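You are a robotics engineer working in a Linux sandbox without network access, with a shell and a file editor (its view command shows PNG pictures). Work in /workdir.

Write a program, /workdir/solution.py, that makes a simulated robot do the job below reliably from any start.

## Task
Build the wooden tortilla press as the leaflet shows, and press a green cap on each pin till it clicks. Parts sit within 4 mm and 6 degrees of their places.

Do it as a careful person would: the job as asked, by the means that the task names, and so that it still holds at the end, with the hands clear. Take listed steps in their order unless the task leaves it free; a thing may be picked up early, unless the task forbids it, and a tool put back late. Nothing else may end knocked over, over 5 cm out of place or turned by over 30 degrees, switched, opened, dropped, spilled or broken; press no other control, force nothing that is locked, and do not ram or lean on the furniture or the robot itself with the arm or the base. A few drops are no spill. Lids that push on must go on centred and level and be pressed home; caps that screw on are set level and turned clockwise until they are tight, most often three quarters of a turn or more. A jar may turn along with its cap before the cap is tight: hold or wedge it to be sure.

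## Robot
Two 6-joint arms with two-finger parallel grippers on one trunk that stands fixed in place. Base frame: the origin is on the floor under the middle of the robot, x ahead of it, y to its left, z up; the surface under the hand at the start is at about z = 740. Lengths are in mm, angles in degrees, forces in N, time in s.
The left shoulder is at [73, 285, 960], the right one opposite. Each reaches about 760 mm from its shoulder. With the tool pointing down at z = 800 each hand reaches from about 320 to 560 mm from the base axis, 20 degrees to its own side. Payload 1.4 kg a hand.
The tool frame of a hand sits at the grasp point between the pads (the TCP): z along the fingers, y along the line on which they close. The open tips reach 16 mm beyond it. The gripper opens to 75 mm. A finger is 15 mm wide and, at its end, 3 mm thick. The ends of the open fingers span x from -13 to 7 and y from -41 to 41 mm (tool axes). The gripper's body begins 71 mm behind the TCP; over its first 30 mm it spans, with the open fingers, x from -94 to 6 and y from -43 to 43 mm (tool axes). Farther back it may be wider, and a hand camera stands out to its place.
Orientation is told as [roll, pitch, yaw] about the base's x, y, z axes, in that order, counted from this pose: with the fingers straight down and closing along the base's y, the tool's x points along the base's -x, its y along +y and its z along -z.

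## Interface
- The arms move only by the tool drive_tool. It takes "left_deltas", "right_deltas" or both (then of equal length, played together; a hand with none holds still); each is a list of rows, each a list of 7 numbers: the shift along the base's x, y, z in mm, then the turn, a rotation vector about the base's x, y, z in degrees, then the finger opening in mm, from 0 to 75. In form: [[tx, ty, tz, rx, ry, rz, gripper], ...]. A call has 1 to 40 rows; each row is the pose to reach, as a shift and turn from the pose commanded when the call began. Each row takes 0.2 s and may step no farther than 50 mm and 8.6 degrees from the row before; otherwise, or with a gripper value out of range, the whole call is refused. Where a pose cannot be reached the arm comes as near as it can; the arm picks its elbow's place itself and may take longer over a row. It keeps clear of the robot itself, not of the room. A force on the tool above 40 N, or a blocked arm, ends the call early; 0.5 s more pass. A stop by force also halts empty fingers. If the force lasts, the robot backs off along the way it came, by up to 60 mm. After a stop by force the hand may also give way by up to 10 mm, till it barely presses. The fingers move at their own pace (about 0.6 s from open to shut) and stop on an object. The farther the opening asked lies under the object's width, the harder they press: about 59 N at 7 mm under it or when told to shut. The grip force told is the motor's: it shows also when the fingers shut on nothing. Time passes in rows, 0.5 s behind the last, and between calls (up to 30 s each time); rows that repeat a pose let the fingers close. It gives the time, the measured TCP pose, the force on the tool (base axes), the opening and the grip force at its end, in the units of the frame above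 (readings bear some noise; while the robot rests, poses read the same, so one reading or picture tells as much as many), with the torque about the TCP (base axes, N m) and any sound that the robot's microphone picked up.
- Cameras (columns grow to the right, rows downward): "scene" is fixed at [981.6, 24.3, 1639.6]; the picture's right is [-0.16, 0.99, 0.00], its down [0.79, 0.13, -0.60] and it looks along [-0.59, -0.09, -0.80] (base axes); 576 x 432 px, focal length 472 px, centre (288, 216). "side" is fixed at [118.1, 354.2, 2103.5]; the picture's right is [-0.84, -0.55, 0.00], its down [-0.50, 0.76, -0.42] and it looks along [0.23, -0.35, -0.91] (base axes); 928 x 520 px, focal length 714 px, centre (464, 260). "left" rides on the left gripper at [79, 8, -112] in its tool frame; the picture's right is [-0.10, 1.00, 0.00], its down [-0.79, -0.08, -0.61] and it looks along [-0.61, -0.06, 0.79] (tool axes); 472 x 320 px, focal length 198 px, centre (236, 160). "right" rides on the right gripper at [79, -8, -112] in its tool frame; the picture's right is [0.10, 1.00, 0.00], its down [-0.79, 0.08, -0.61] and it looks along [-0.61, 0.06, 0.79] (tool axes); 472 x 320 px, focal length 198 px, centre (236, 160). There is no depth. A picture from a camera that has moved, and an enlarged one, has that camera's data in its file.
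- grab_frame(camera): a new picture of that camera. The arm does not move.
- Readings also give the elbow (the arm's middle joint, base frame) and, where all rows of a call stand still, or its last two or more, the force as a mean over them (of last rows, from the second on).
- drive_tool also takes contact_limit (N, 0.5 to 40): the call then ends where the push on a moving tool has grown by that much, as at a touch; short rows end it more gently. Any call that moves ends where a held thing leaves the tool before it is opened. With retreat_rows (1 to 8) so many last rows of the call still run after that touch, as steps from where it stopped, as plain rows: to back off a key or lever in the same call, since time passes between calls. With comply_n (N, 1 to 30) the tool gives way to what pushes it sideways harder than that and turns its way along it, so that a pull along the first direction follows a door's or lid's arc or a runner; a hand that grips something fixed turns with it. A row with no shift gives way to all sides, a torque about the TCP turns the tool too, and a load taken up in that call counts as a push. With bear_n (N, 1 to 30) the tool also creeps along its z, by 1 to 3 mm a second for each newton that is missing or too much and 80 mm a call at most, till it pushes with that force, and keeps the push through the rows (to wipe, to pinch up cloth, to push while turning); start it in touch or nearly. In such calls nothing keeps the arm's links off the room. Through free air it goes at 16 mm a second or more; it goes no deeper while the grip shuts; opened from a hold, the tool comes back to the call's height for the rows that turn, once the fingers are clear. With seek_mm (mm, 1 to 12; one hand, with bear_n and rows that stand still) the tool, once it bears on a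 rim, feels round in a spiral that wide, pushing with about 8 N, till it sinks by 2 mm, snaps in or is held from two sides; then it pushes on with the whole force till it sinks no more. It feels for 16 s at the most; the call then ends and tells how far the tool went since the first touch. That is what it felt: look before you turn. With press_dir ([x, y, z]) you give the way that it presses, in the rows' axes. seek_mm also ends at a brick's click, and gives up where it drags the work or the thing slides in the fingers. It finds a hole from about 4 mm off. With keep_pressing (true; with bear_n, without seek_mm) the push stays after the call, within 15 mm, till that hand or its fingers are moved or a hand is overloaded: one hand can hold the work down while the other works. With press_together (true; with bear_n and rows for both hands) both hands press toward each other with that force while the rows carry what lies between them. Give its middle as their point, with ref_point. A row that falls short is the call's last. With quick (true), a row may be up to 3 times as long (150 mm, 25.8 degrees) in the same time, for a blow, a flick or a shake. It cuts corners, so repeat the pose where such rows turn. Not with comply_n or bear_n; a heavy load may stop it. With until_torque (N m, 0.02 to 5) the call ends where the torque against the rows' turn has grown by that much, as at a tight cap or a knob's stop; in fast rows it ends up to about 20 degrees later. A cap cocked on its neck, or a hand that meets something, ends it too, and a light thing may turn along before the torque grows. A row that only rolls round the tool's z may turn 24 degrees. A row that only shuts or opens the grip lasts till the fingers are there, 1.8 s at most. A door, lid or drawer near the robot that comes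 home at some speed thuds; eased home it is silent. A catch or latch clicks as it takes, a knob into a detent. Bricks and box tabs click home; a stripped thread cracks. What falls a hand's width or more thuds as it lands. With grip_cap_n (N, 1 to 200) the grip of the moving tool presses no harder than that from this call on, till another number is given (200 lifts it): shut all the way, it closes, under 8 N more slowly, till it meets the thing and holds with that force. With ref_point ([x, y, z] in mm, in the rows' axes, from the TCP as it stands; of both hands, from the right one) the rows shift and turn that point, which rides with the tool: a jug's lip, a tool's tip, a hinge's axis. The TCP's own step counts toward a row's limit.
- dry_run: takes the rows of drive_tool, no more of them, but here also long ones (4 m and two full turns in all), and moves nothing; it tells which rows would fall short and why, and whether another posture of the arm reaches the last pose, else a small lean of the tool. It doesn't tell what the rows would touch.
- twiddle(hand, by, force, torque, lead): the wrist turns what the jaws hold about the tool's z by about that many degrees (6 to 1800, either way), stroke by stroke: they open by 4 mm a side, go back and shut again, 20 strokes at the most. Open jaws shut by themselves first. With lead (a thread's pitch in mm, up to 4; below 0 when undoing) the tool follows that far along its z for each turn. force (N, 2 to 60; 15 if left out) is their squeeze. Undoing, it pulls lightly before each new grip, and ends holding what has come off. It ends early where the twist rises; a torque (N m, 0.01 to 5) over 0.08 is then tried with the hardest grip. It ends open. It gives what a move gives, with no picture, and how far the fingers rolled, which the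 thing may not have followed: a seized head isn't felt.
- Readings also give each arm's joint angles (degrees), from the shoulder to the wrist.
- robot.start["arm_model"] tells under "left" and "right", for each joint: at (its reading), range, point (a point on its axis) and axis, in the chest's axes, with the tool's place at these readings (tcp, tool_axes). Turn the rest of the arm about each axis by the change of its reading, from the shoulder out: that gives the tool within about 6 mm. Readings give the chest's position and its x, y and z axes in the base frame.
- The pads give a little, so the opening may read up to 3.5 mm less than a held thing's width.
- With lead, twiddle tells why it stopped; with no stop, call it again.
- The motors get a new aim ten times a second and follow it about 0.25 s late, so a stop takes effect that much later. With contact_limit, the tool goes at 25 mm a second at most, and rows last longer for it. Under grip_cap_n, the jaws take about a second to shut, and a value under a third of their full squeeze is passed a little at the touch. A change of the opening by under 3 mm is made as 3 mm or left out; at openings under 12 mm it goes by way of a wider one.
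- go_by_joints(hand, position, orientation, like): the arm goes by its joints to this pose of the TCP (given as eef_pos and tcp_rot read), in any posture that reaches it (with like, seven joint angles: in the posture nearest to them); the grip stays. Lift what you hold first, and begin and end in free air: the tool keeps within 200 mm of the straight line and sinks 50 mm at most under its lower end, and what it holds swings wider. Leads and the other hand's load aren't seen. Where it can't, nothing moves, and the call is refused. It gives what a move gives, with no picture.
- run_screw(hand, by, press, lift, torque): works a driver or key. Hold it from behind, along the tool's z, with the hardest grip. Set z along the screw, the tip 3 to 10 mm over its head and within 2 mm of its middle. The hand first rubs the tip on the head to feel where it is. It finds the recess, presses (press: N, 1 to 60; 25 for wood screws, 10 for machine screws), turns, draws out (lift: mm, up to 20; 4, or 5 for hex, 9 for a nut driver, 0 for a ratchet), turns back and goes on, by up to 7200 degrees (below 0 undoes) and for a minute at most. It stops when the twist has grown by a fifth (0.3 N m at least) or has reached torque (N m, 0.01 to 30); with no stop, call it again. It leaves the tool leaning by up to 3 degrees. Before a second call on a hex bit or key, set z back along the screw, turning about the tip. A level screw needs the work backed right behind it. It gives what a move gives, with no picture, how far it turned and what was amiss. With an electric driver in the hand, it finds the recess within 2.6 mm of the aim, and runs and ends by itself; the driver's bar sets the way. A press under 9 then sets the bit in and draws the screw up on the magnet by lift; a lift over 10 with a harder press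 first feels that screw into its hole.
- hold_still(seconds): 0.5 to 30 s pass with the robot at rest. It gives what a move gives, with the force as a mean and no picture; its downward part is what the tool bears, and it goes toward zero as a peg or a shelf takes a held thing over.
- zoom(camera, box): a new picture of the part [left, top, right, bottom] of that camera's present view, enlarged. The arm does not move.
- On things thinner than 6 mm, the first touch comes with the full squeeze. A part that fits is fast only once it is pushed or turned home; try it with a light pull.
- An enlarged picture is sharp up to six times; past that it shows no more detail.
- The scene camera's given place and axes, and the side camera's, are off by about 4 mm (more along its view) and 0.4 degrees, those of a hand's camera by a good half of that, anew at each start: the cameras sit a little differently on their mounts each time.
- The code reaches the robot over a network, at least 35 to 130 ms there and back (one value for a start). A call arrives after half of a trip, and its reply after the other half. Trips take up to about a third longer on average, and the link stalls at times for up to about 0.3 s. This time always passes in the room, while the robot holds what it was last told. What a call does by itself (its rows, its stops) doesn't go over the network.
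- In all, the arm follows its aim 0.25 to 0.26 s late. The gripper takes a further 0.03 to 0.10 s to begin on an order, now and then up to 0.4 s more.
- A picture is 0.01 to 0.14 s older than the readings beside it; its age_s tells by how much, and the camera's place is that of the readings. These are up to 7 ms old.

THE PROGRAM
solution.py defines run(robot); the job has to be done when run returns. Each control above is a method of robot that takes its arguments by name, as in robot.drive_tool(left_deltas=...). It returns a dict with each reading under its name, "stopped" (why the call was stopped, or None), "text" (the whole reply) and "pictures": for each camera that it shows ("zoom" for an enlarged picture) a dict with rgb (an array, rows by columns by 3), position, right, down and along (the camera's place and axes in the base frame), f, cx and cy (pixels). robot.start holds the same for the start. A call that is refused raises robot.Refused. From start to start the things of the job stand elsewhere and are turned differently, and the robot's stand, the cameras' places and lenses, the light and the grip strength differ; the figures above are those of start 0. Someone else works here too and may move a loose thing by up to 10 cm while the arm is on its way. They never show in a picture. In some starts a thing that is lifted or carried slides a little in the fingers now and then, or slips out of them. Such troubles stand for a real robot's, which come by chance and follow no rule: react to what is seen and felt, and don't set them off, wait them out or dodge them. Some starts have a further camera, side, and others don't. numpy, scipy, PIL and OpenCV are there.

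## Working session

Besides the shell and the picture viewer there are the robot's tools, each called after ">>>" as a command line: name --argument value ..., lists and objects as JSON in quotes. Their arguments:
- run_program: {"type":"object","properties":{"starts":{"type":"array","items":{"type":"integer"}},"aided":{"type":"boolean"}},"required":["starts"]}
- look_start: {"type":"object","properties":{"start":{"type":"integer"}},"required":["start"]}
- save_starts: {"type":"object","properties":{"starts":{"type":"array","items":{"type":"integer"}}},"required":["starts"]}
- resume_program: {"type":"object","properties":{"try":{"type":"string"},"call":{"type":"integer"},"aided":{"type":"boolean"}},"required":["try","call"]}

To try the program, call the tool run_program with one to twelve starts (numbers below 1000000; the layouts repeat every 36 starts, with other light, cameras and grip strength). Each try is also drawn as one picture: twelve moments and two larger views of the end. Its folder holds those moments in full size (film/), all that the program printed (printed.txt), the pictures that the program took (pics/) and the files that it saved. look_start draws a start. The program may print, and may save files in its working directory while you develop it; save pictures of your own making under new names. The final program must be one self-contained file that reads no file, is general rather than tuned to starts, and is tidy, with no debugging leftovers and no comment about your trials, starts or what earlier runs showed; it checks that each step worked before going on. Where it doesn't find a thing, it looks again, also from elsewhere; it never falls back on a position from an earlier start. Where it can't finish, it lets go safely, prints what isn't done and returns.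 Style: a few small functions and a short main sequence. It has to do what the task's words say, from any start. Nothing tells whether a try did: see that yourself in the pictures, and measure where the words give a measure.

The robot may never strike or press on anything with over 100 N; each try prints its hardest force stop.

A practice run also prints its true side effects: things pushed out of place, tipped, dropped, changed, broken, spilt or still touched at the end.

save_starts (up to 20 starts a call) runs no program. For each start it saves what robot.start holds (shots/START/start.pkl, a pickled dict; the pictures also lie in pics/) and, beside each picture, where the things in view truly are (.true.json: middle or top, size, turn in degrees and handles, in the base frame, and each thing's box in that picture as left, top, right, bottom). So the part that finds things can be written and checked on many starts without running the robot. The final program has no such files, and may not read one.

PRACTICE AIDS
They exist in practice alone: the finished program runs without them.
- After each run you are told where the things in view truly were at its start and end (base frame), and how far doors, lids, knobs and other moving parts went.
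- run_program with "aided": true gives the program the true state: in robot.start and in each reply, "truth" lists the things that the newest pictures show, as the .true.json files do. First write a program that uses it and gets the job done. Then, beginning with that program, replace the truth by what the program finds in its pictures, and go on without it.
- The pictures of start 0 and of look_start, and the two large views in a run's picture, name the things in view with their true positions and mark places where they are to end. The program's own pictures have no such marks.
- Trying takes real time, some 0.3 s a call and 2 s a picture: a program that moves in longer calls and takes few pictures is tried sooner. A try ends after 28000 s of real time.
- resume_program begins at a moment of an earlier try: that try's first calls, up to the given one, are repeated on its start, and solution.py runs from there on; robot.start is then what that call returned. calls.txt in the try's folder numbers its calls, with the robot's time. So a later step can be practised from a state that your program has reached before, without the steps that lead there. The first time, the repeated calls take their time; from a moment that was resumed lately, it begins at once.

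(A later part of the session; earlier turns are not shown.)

>>> run_program --starts '[1036,1034,1026,1008,1010,1013,1015,1017,1020,1025]' --aided false

```text
start 1036: the program ran to its end; ended at 2118 s after 1668 calls; force stops 0; side effects: none; picture: runs/060_start1036/film.png
truly, at the start (base frame, mm): short post middle [658.0, -28.0, 789.0], turned -133.0 degrees; short post middle [433.0, 103.0, 789.0], turned -131.0 degrees; tall post middle [743.0, 192.0, 790.0], turned -160.0 degrees; tall post middle [514.0, 134.0, 802.0], turned 56.0 degrees; press lid middle [243.0, 561.0, 775.0], turned 31.0 degrees; press lever middle [290.0, 257.0, 764.0], turned -45.0 degrees; hinge pin middle [559.0, 127.0, 762.0], turned -45.0 degrees; hinge pin middle [608.0, 78.0, 762.0], turned -45.0 degrees; pin cap middle [489.0, 58.0, 762.0], turned -45.0 degrees; pin cap middle [538.0, 8.0, 762.0], turned -45.0 degrees; tortilla press work board middle [404.0, 270.0, 753.0], turned -45.0 degrees; press bed middle [450.0, 316.0, 766.0], turned -45.0 degrees
truly, at the end (base frame, mm): short post middle [359.0, 384.0, 794.0], turned -46.0 degrees; short post middle [391.0, 415.0, 794.0], turned -46.0 degrees; tall post middle [516.0, 224.0, 806.0], turned 134.0 degrees; tall post middle [547.0, 255.0, 806.0], turned 134.0 degrees; press lid middle [437.0, 338.0, 803.0], turned -46.0 degrees; press lever middle [446.0, 329.0, 838.0], turned -46.0 degrees; hinge pin middle [373.0, 399.0, 812.0], turned -45.0 degrees; hinge pin middle [530.0, 239.0, 838.0], turned -45.0 degrees; pin cap middle [560.0, 268.0, 838.0], turned -45.0 degrees; pin cap middle [403.0, 429.0, 813.0], turned -47.0 degrees; press bed middle [453.0, 319.0, 766.0], turned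 -46.0 degrees; tortilla press work board middle [407.0, 273.0, 753.0], turned -45.0 degrees
pin: the pin does not go in
pin: the pin does not go in
pin: the pin does not go in
pin: the pin does not go in
pin: the pin does not go in
pin: the pin does not go in
cap: no way to press the cap on
cap: no way to back the pin
cap: no way to press the cap on
The press is built, and both caps clicked.

start 1034: the program ran to its end; ended at 973 s after 699 calls; force stops 0; side effects: none; picture: runs/060_start1034/film.png
truly, at the start (base frame, mm): short post middle [248.0, -302.0, 789.0], turned -27.0 degrees; short post middle [262.0, -383.0, 789.0], turned -8.0 degrees; tall post middle [623.0, -433.0, 756.0], turned 2.0 degrees; tall post middle [367.0, -407.0, 802.0], turned -134.0 degrees; press lid middle [492.0, 267.0, 775.0], turned -167.0 degrees; press lever middle [247.0, 68.0, 764.0], turned 82.0 degrees; hinge pin middle [385.0, -255.0, 762.0], turned -90.0 degrees; hinge pin middle [385.0, -325.0, 762.0], turned -90.0 degrees; pin cap middle [286.0, -255.0, 762.0], turned -90.0 degrees; pin cap middle [286.0, -325.0, 762.0], turned -90.0 degrees; tortilla press work board middle [377.0, -45.0, 753.0], turned -90.0 degrees; press bed middle [442.0, -45.0, 766.0], turned -90.0 degrees; folded teal t-shirt middle [363.0, -618.0, 771.0], turned -89.0 degrees; folded white t-shirt middle [361.0, -615.0, 750.0], turned -91.0 degrees; leaflet middle [705.0, -142.0, 873.0], turned -79.0 degrees; yellow t-shirt middle [610.0, -601.0, 768.0], its own corners (two of the hem, then the upper outer ends) [[547.0, -583.0, 742.0], [575.0, -670.0, 742.0], [606.0, -697.0, 741.0], [566.0, -519.0, 741.0]], the middle of its top edge [709.0, -622.0, 742.0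], 20% lying open
truly, at the end (base frame, mm): short post middle [421.0, 67.0, 793.0], turned -90.0 degrees; short post middle [465.0, 67.0, 794.0], turned 90.0 degrees; tall post middle [421.0, -157.0, 806.0], turned -90.0 degrees; tall post middle [464.0, -157.0, 806.0], turned -90.0 degrees; press lid middle [444.0, -21.0, 803.0], turned -90.0 degrees; press lever middle [444.0, -35.0, 838.0], turned -90.0 degrees; hinge pin middle [441.0, -158.0, 838.0], turned -90.0 degrees; hinge pin middle [442.0, 68.0, 812.0], turned -90.0 degrees; pin cap middle [483.0, 68.0, 813.0], turned -91.0 degrees; pin cap middle [483.0, -158.0, 838.0], turned -90.0 degrees; folded teal t-shirt middle [363.0, -618.0, 771.0], turned -89.0 degrees; folded white t-shirt middle [361.0, -615.0, 750.0], turned -91.0 degrees
The press is built, and both caps clicked.

start 1026: the program ran to its end; ended at 953 s after 653 calls; force stops 0; side effects: none; picture: runs/060_start1026/film.png
truly, at the start (base frame, mm): short post middle [618.0, -101.0, 747.0], turned 87.0 degrees; short post middle [310.0, 298.0, 789.0], turned 95.0 degrees; tall post middle [237.0, 136.0, 802.0], turned 178.0 degrees; tall post middle [292.0, 200.0, 802.0], turned -69.0 degrees; press lid middle [427.0, 590.0, 775.0], turned -90.0 degrees; press lever middle [261.0, 372.0, 764.0], turned 94.0 degrees; hinge pin middle [385.0, 95.0, 762.0], turned -90.0 degrees; hinge pin middle [385.0, 25.0, 762.0], turned -90.0 degrees; pin cap middle [287.0, 95.0, 762.0], turned -90.0 degrees; pin cap middle [287.0, 25.0, 762.0], turned -90.0 degrees; tortilla press work board middle [377.0, 305.0, 753.0], turned -90.0 degrees; press bed middle [442.0, 305.0, 766.0], turned -90.0 degrees; folded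 teal t-shirt middle [363.0, -268.0, 771.0], turned -89.0 degrees; folded white t-shirt middle [361.0, -265.0, 750.0], turned -91.0 degrees
truly, at the end (base frame, mm): short post middle [413.0, 433.0, 793.0], turned 95.0 degrees; short post middle [456.0, 436.0, 793.0], turned 95.0 degrees; tall post middle [430.0, 210.0, 806.0], turned -86.0 degrees; tall post middle [473.0, 213.0, 806.0], turned -86.0 degrees; press lid middle [440.0, 346.0, 803.0], turned -86.0 degrees; press lever middle [443.0, 335.0, 838.0], turned -86.0 degrees; hinge pin middle [433.0, 434.0, 812.0], turned -84.0 degrees; hinge pin middle [450.0, 211.0, 838.0], turned -86.0 degrees; pin cap middle [475.0, 439.0, 812.0], turned -84.0 degrees; pin cap middle [491.0, 214.0, 838.0], turned -86.0 degrees; folded teal t-shirt middle [363.0, -268.0, 771.0], turned -89.0 degrees; tortilla press work board middle [378.0, 318.0, 753.0], turned -86.0 degrees; press bed middle [443.0, 323.0, 766.0], turned -86.0 degrees; folded white t-shirt middle [361.0, -265.0, 750.0], turned -92.0 degrees; yellow t-shirt middle [610.0, -251.0, 768.0], its own corners (two of the hem, then the upper outer ends) [[547.0, -233.0, 742.0], [576.0, -320.0, 742.0], [606.0, -347.0, 741.0], [566.0, -169.0, 741.0]], the middle of its top edge [710.0, -272.0, 742.0], 20% lying open
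short post: stopped in row 9 (right hand): the held thing left the tool; the commanded pose is now the measured one
The press is built, and both caps clicked.

start 1008: the program ran to its end; ended at 952 s after 682 calls; force stops 0; side effects: none; picture: runs/060_start1008/film.png
truly, at the start (base frame, mm): short post middle [323.0, -274.0, 789.0], turned -169.0 degrees; short post middle [625.0, -337.0, 789.0], turned -86.0 degrees; tall post middle [381.0, -235.0, 802.0], turned -84.0 degrees; tall post middle [625.0, -265.0, 802.0], turned 90.0 degrees; press lid middle [545.0, 231.0, 775.0], turned 5.0 degrees; press lever middle [387.0, -24.0, 764.0], turned -90.0 degrees; hinge pin middle [485.0, -305.0, 762.0], turned -90.0 degrees; hinge pin middle [485.0, -375.0, 762.0], turned -90.0 degrees; pin cap middle [386.0, -305.0, 762.0], turned -90.0 degrees; pin cap middle [386.0, -375.0, 762.0], turned -90.0 degrees; tortilla press work board middle [477.0, -95.0, 753.0], turned -90.0 degrees; press bed middle [542.0, -95.0, 766.0], turned -90.0 degrees
truly, at the end (base frame, mm): short post middle [521.0, 17.0, 793.0], turned -90.0 degrees; short post middle [564.0, 17.0, 794.0], turned -90.0 degrees; tall post middle [564.0, -207.0, 806.0], turned -90.0 degrees; tall post middle [521.0, -207.0, 806.0], turned 90.0 degrees; press lid middle [541.0, -72.0, 803.0], turned -91.0 degrees; press lever middle [544.0, -84.0, 838.0], turned -90.0 degrees; hinge pin middle [541.0, -208.0, 838.0], turned -90.0 degrees; hinge pin middle [541.0, 17.0, 812.0], turned -89.0 degrees; pin cap middle [583.0, -207.0, 838.0], turned -89.0 degrees; pin cap middle [583.0, 18.0, 812.0], turned -89.0 degrees; folded teal t-shirt middle [463.0, -668.0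, 771.0], turned -89.0 degrees; folded white t-shirt middle [461.0, -665.0, 750.0], turned -91.0 degrees
The press is built, and both caps clicked.

start 1010: the program ran to its end; ended at 943 s after 730 calls; force stops 0; side effects: none; picture: runs/060_start1010/film.png
truly, at the start (base frame, mm): short post middle [586.0, -381.0, 789.0], turned -8.0 degrees; short post middle [404.0, -429.0, 789.0], turned 36.0 degrees; tall post middle [368.0, -366.0, 802.0], turned 7.0 degrees; tall post middle [364.0, -212.0, 802.0], turned -78.0 degrees; press lid middle [534.0, 242.0, 775.0], turned 178.0 degrees; press lever middle [313.0, 11.0, 764.0], turned -73.0 degrees; hinge pin middle [435.0, -255.0, 762.0], turned -90.0 degrees; hinge pin middle [435.0, -325.0, 762.0], turned -90.0 degrees; pin cap middle [336.0, -255.0, 762.0], turned -90.0 degrees; pin cap middle [336.0, -325.0, 762.0], turned -90.0 degrees; tortilla press work board middle [427.0, -45.0, 753.0], turned -90.0 degrees; press bed middle [492.0, -45.0, 766.0], turned -90.0 degrees; folded teal t-shirt middle [413.0, -618.0, 771.0], turned -89.0 degrees; folded white t-shirt middle [411.0, -615.0, 750.0], turned -91.0 degrees
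truly, at the end (base frame, mm): short post middle [471.0, 67.0, 793.0], turned 90.0 degrees; short post middle [515.0, 67.0, 794.0], turned 90.0 degrees; tall post middle [471.0, -157.0, 806.0], turned 90.0 degrees; tall post middle [515.0, -157.0, 806.0], turned -90.0 degrees; press lid middle [492.0, -22.0, 803.0], turned -91.0 degrees; press lever middle [494.0, -33.0, 838.0], turned -90.0 degrees; hinge pin middle [492.0, 67.0, 812.0], turned -90.0 degrees; hinge pin middle [491.0, -157.0, 838.0], turned -91.0 degrees; pin cap middle [533.0, -157.0, 838.0], turned -90.0 degrees; pin cap middle [534.0, 67.0, 813.0], turned -91.0 degrees; folded teal t-shirt middle [413.0, -618.0, 771.0], turned -89.0 degrees; folded white t-shirt middle [411.0, -615.0, 750.0], turned -91.0 degrees
lid: the lid is not where it should be
The press is built, and both caps clicked.

start 1013: the program ran to its end; ended at 1135 s after 799 calls; force stops 0; side effects: none; picture: runs/060_start1013/film.png
truly, at the start (base frame, mm): short post middle [507.0, -373.0, 789.0], turned 159.0 degrees; short post middle [444.0, -377.0, 789.0], turned -133.0 degrees; tall post middle [710.0, -242.0, 747.0], turned -63.0 degrees; tall post middle [343.0, -320.0, 802.0], turned -5.0 degrees; press lid middle [597.0, 281.0, 775.0], turned 90.0 degrees; press lever middle [348.0, -4.0, 764.0], turned -95.0 degrees; hinge pin middle [485.0, -205.0, 762.0], turned -90.0 degrees; hinge pin middle [485.0, -275.0, 762.0], turned -90.0 degrees; pin cap middle [386.0, -205.0, 762.0], turned -90.0 degrees; pin cap middle [386.0, -275.0, 762.0], turned -90.0 degrees; tortilla press work board middle [477.0, 5.0, 753.0], turned -90.0 degrees; press bed middle [542.0, 5.0, 766.0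], turned -90.0 degrees; folded teal t-shirt middle [463.0, -568.0, 771.0], turned -89.0 degrees; folded white t-shirt middle [461.0, -565.0, 750.0], turned -91.0 degrees
truly, at the end (base frame, mm): short post middle [504.0, 124.0, 793.0], turned -88.0 degrees; short post middle [548.0, 126.0, 794.0], turned -88.0 degrees; tall post middle [511.0, -100.0, 806.0], turned -88.0 degrees; tall post middle [555.0, -99.0, 806.0], turned -88.0 degrees; press lid middle [528.0, 37.0, 803.0], turned -89.0 degrees; press lever middle [531.0, 23.0, 838.0], turned -88.0 degrees; hinge pin middle [532.0, -100.0, 838.0], turned -88.0 degrees; hinge pin middle [525.0, 125.0, 812.0], turned -88.0 degrees; pin cap middle [567.0, 127.0, 813.0], turned -89.0 degrees; pin cap middle [573.0, -98.0, 838.0], turned -88.0 degrees; folded teal t-shirt middle [462.0, -569.0, 771.0], turned -89.0 degrees; folded white t-shirt middle [461.0, -566.0, 750.0], turned -92.0 degrees
lid: stopped in row 10 (right hand): the arm was blocked; the commanded pose is now the measured one
The press is built, and both caps clicked.

start 1015: the program ran to its end; ended at 946 s after 621 calls; force stops 0; side effects: none; picture: runs/060_start1015/film.png
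truly, at the start (base frame, mm): short post middle [659.0, -221.0, 747.0], turned 3.0 degrees; short post middle [323.0, -267.0, 789.0], turned -121.0 degrees; tall post middle [629.0, -285.0, 802.0], turned -88.0 degrees; tall post middle [468.0, -283.0, 802.0], turned 46.0 degrees; press lid middle [529.0, 288.0, 775.0], turned -179.0 degrees; press lever middle [378.0, 210.0, 764.0], turned -92.0 degrees; hinge pin middle [485.0, -155.0, 762.0], turned -90.0 degrees; hinge pin middle [485.0, -225.0, 762.0], turned -90.0 degrees; pin cap middle [386.0, -155.0, 762.0], turned -90.0 degrees; pin cap middle [386.0, -225.0, 762.0], turned -90.0 degrees; tortilla press work board middle [477.0, 55.0, 753.0], turned -90.0 degrees; press bed middle [542.0, 55.0, 766.0], turned -90.0 degrees
truly, at the end (base frame, mm): short post middle [521.0, 167.0, 793.0], turned 90.0 degrees; short post middle [564.0, 167.0, 793.0], turned -90.0 degrees; tall post middle [521.0, -57.0, 806.0], turned -90.0 degrees; tall post middle [565.0, -57.0, 806.0], turned 90.0 degrees; press lid middle [543.0, 78.0, 803.0], turned -90.0 degrees; press lever middle [544.0, 66.0, 838.0], turned -90.0 degrees; hinge pin middle [542.0, 166.0, 812.0], turned -89.0 degrees; hinge pin middle [541.0, -58.0, 838.0], turned -90.0 degrees; pin cap middle [584.0, 167.0, 812.0], turned -89.0 degrees; pin cap middle [583.0, -57.0, 838.0], turned -89.0 degrees; folded teal t-shirt middle [463.0, -518.0, 771.0], turned -89.0 degrees; folded white t-shirt middle [461.0, -515.0, 750.0], turned -91.0 degrees
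The press is built, and both caps clicked.

start 1017: the program ran to its end; ended at 1006 s after 759 calls; force stops 0; side effects: none; picture: runs/060_start1017/film.png
truly, at the start (base frame, mm): short post middle [298.0, 119.0, 789.0], turned 20.0 degrees; short post middle [560.0, 160.0, 777.0], turned 51.0 degrees; tall post middle [460.0, -214.0, 790.0], turned -31.0 degrees; tall post middle [520.0, -270.0, 749.0], turned -14.0 degrees; press lid middle [465.0, 493.0, 775.0], turned 10.0 degrees; press lever middle [275.0, 372.0, 764.0], turned 82.0 degrees; hinge pin middle [385.0, -5.0, 762.0], turned -90.0 degrees; hinge pin middle [385.0, -75.0, 762.0], turned -90.0 degrees; pin cap middle [286.0, -5.0, 762.0], turned -90.0 degrees; pin cap middle [286.0, -75.0, 762.0], turned -90.0 degrees; folded teal t-shirt middle [363.0, -368.0, 771.0], turned -89.0 degrees; folded white t-shirt middle [361.0, -365.0, 750.0], turned -91.0 degrees; tortilla press work board middle [377.0, 205.0, 753.0], turned -90.0 degrees; press bed middle [442.0, 205.0, 766.0], turned -90.0 degrees; yellow t-shirt middle [610.0, -351.0, 767.0], its own corners (two of the hem, then the upper outer ends) [[547.0, -333.0, 742.0], [575.0, -420.0, 742.0], [606.0, -447.0, 741.0], [566.0, -269.0, 741.0]], the middle of its top edge [710.0, -372.0, 742.0], 20% lying open; leaflet middle [735.0, 183.0, 873.0], turned -93.0 degrees
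truly, at the end (base frame, mm): short post middle [464.0, 317.0, 793.0], turned 90.0 degrees; short post middle [421.0, 317.0, 793.0], turned 90.0 degrees; tall post middle [464.0, 92.0, 806.0], turned -90.0 degrees; tall post middle [420.0, 93.0, 806.0], turned 90.0 degrees; press lid middle [442.0, 229.0, 803.0], turned -90.0 degrees; press lever middle [443.0, 215.0, 838.0], turned -90.0 degrees; hinge pin middle [439.0, 317.0, 812.0], turned -89.0 degrees; hinge pin middle [441.0, 92.0, 838.0], turned -90.0 degrees; pin cap middle [481.0, 318.0, 812.0], turned -89.0 degrees; pin cap middle [482.0, 92.0, 838.0], turned -89.0 degrees; folded teal t-shirt middle [363.0, -368.0, 771.0], turned -89.0 degrees; folded white t-shirt middle [361.0, -365.0, 750.0], turned -91.0 degrees; tortilla press work board middle [377.0, 205.0, 753.0], turned -90.0 degrees; press bed middle [442.0, 205.0, 766.0], turned -90.0 degrees; yellow t-shirt middle [610.0, -351.0, 767.0], its own corners (two of the hem, then the upper outer ends) [[547.0, -333.0, 742.0], [575.0, -420.0, 742.0], [606.0, -447.0, 741.0], [566.0, -269.0, 741.0]], the middle of its top edge [710.0, -372.0, 742.0], 20% lying open
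The press is built, and both caps clicked.

start 1020: the program ran to its end; ended at 983 s after 712 calls; force stops 0; side effects: none; picture: runs/060_start1020/film.png
truly, at the start (base frame, mm): short post middle [339.0, -207.0, 789.0], turned -167.0 degrees; short post middle [633.0, -260.0, 747.0], turned 75.0 degrees; tall post middle [607.0, -23.0, 790.0], turned -58.0 degrees; tall post middle [606.0, -463.0, 790.0], turned -31.0 degrees; press lid middle [491.0, 237.0, 775.0], turned 78.0 degrees; press lever middle [314.0, 47.0, 764.0], turned -99.0 degrees; hinge pin middle [435.0, -255.0, 762.0], turned -90.0 degrees; hinge pin middle [435.0, -325.0, 762.0], turned -90.0 degrees; pin cap middle [336.0, -255.0, 762.0], turned -90.0 degrees; pin cap middle [336.0, -325.0, 762.0], turned -90.0 degrees; tortilla press work board middle [427.0, -45.0, 753.0], turned -90.0 degrees; press bed middle [492.0, -45.0, 766.0], turned -90.0 degrees
truly, at the end (base frame, mm): short post middle [515.0, 67.0, 794.0], turned -90.0 degrees; short post middle [471.0, 67.0, 793.0], turned 90.0 degrees; tall post middle [514.0, -157.0, 806.0], turned -90.0 degrees; tall post middle [471.0, -157.0, 806.0], turned 90.0 degrees; press lid middle [493.0, -23.0, 803.0], turned -90.0 degrees; press lever middle [494.0, -33.0, 838.0], turned -90.0 degrees; hinge pin middle [492.0, 67.0, 812.0], turned -91.0 degrees; hinge pin middle [492.0, -158.0, 838.0], turned -90.0 degrees; pin cap middle [533.0, -158.0, 838.0], turned -90.0 degrees; pin cap middle [533.0, 66.0, 812.0], turned -91.0 degrees; folded teal t-shirt middle [413.0, -618.0, 771.0], turned -89.0 degrees; folded white t-shirt middle [411.0, -615.0, 750.0], turned -91.0 degrees
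The press is built, and both caps clicked.

start 1025: the program ran to its end; ended at 1589 s after 1122 calls; force stops 0; side effects: none; picture: runs/060_start1025/film.png
truly, at the start (base frame, mm): short post middle [723.0, -371.0, 756.0], turned 166.0 degrees; short post middle [426.0, -310.0, 789.0], turned -178.0 degrees; tall post middle [478.0, -365.0, 802.0], turned 9.0 degrees; tall post middle [526.0, -323.0, 802.0], turned -47.0 degrees; press lid middle [581.0, 273.0, 775.0], turned -85.0 degrees; press lever middle [333.0, 110.0, 764.0], turned 97.0 degrees; hinge pin middle [485.0, -205.0, 762.0], turned -90.0 degrees; hinge pin middle [485.0, -275.0, 762.0], turned -90.0 degrees; pin cap middle [386.0, -205.0, 762.0], turned -90.0 degrees; pin cap middle [386.0, -275.0, 762.0], turned -90.0 degrees; tortilla press work board middle [477.0, 5.0, 753.0], turned -90.0 degrees; folded teal t-shirt middle [463.0, -568.0, 771.0], turned -89.0 degrees; press bed middle [542.0, 5.0, 766.0], turned -90.0 degrees; folded white t-shirt middle [461.0, -565.0, 750.0], turned -91.0 degrees
truly, at the end (base frame, mm): short post middle [565.0, 117.0, 794.0], turned 90.0 degrees; short post middle [521.0, 117.0, 793.0], turned -90.0 degrees; tall post middle [521.0, -107.0, 806.0], turned 90.0 degrees; tall post middle [565.0, -107.0, 806.0], turned -90.0 degrees; press lid middle [543.0, 28.0, 803.0], turned -91.0 degrees; press lever middle [544.0, 15.0, 838.0], turned -90.0 degrees; hinge pin middle [541.0, -108.0, 838.0], turned -90.0 degrees; hinge pin middle [542.0, 117.0, 812.0], turned -89.0 degrees; pin cap middle [583.0, -108.0, 838.0], turned -90.0 degrees; pin cap middle [583.0, 117.0, 813.0], turned -90.0 degrees; folded teal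 t-shirt middle [463.0, -568.0, 771.0], turned -89.0 degrees; folded white t-shirt middle [461.0, -565.0, 750.0], turned -91.0 degrees
short post: stopped in row 3 (left hand): the held thing left the tool; the commanded pose is now the measured one
tall post: the tall post is not where it should be
tall post: the tall post is not where it should be
tall post: the tall post is not where it should be
tall post: the tall post is not where it should be
tall post: the tall post is not where it should be
tall post: the tall post is not where it should be
lever: stopped in row 18 (left hand): the held thing left the tool; the commanded pose is now the measured one
The press is built, and both caps clicked.
```

```bash
cd /workdir && cmp solution.py final_v3.py && echo same && python3 -m py_compile solution.py && echo compiles; wc -l solution.py; grep -n "open(\|truth\|pickle\|np.load\|imwrite\|\.save(" solution.py | head; ls runs | grep '^060'; ls runs/060_start1036
```

```text
same
compiles
2011 solution.py
060_start1008
060_start1010
060_start1013
060_start1015
060_start1017
060_start1020
060_start1025
060_start1026
060_start1034
060_start1036
calls.txt
film
film.png
pics
printed.txt
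solution.py
```

```bash
cd /workdir && for d in runs/060_*; do echo "== $d"; cat $d/printed.txt | head -30; done
```

```text
== runs/060_start1008
The press is built, and both caps clicked.
== runs/060_start1010
lid: the lid is not where it should be
The press is built, and both caps clicked.
== runs/060_start1013
lid: stopped in row 10 (right hand): the arm was blocked; the commanded pose is now the measured one
The press is built, and both caps clicked.
== runs/060_start1015
The press is built, and both caps clicked.
== runs/060_start1017
The press is built, and both caps clicked.
== runs/060_start1020
The press is built, and both caps clicked.
== runs/060_start1025
short post: stopped in row 3 (left hand): the held thing left the tool; the commanded pose is now the measured one
tall post: the tall post is not where it should be
tall post: the tall post is not where it should be
tall post: the tall post is not where it should be
tall post: the tall post is not where it should be
tall post: the tall post is not where it should be
tall post: the tall post is not where it should be
lever: stopped in row 18 (left hand): the held thing left the tool; the commanded pose is now the measured one
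The press is built, and both caps clicked.
== runs/060_start1026
short post: stopped in row 9 (right hand): the held thing left the tool; the commanded pose is now the measured one
The press is built, and both caps clicked.
== runs/060_start1034
The press is built, and both caps clicked.
== runs/060_start1036
pin: the pin does not go in
pin: the pin does not go in
pin: the pin does not go in
pin: the pin does not go in
pin: the pin does not go in
pin: the pin does not go in
cap: no way to press the cap on
cap: no way to back the pin
cap: no way to press the cap on
The press is built, and both caps clicked.
```

View /workdir/runs/060_start1036/film.png

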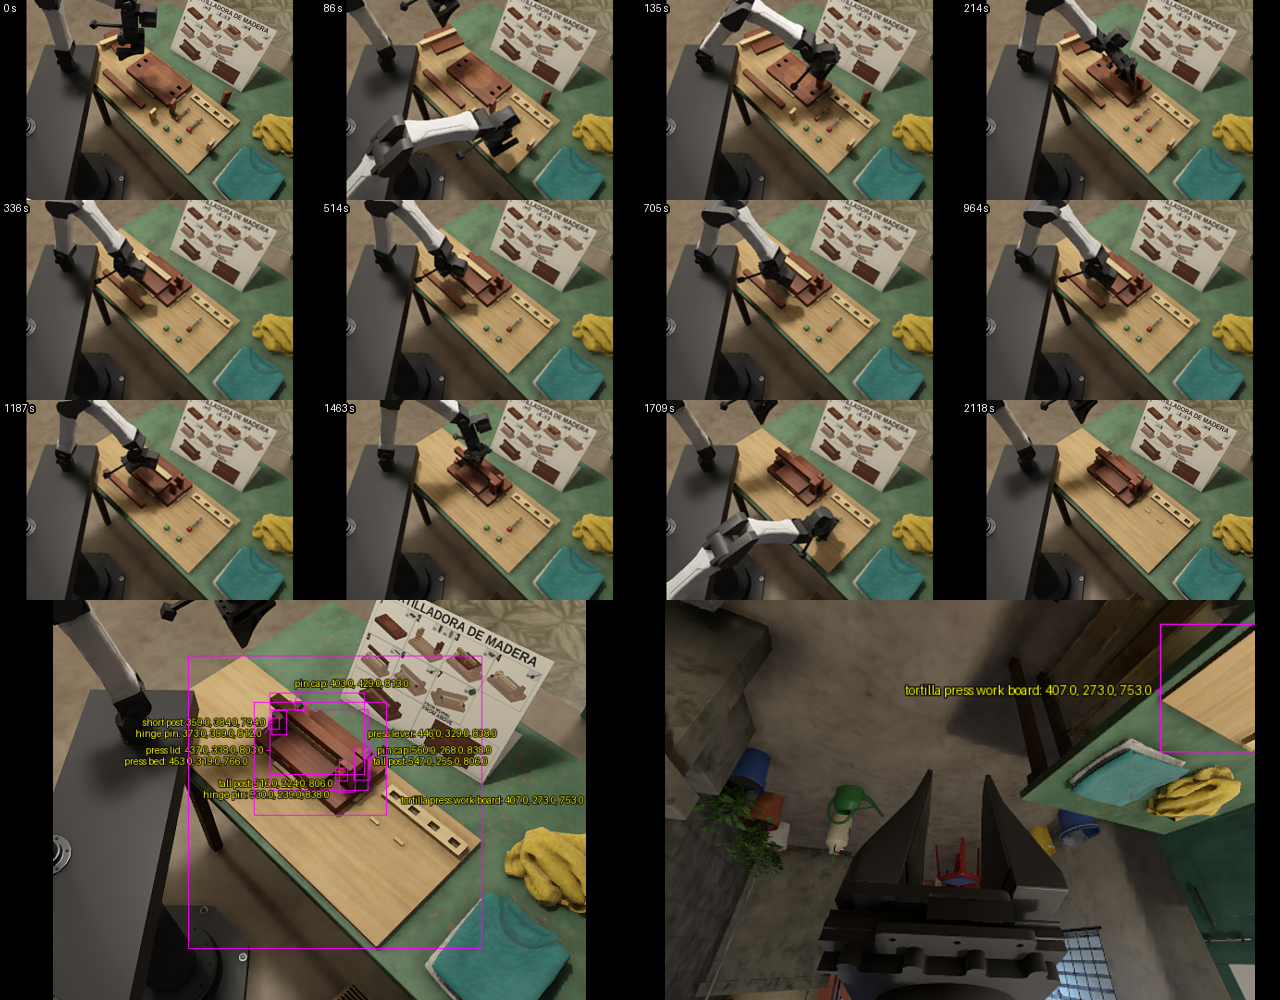

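View /workdir/runs/060_start1025/film.png

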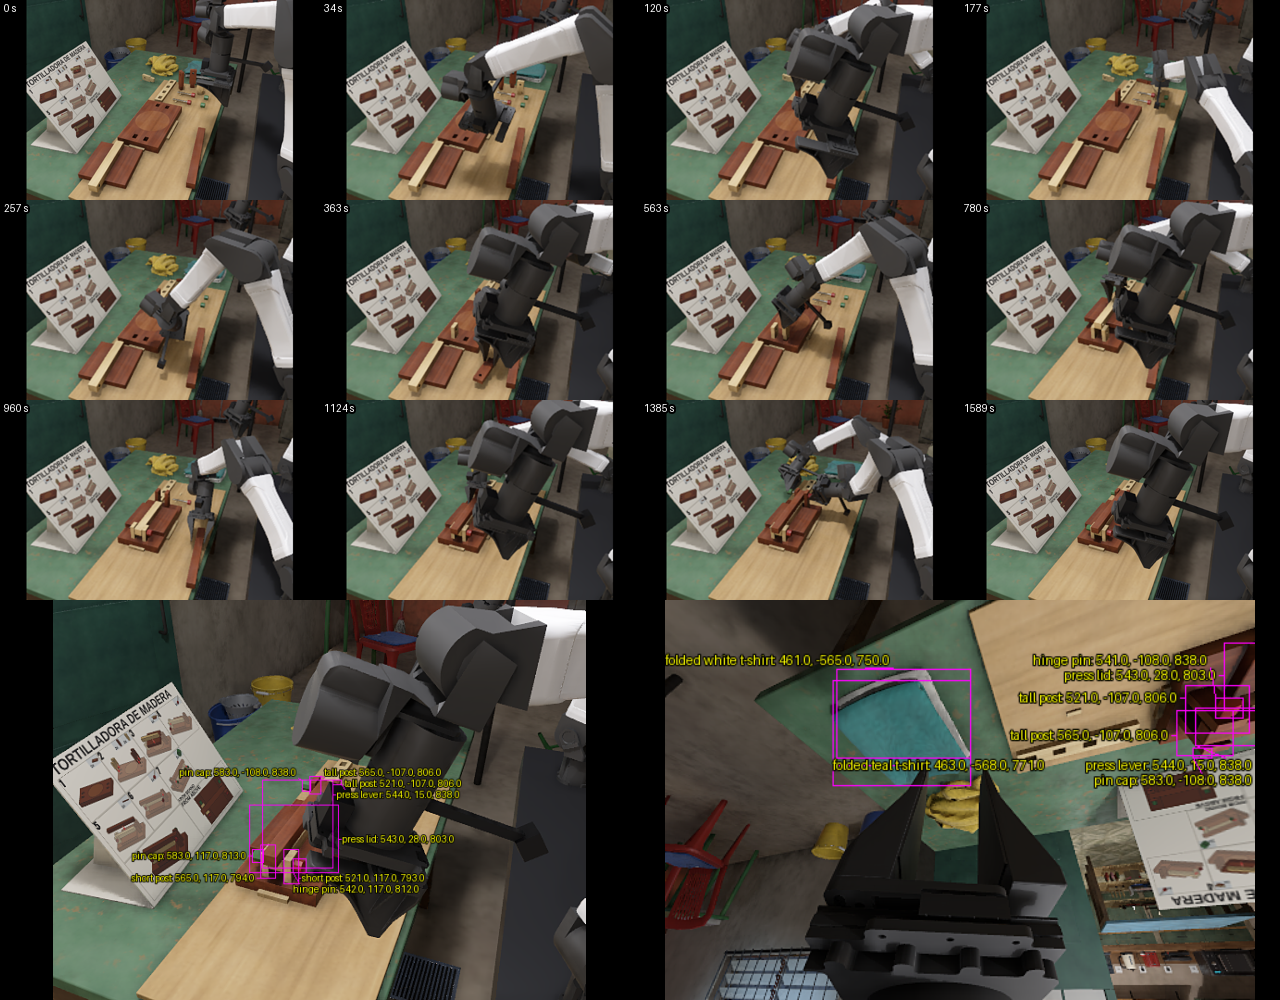

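```bash
cd /workdir && for d in runs/060_*; do cmp solution.py $d/solution.py && echo "$d ran this solution.py"; done
```

```text
runs/060_start1008 ran this solution.py
runs/060_start1010 ran this solution.py
runs/060_start1013 ran this solution.py
runs/060_start1015 ran this solution.py
runs/060_start1017 ran this solution.py
runs/060_start1020 ran this solution.py
runs/060_start1025 ran this solution.py
runs/060_start1026 ran this solution.py
runs/060_start1034 ran this solution.py
runs/060_start1036 ran this solution.py
```

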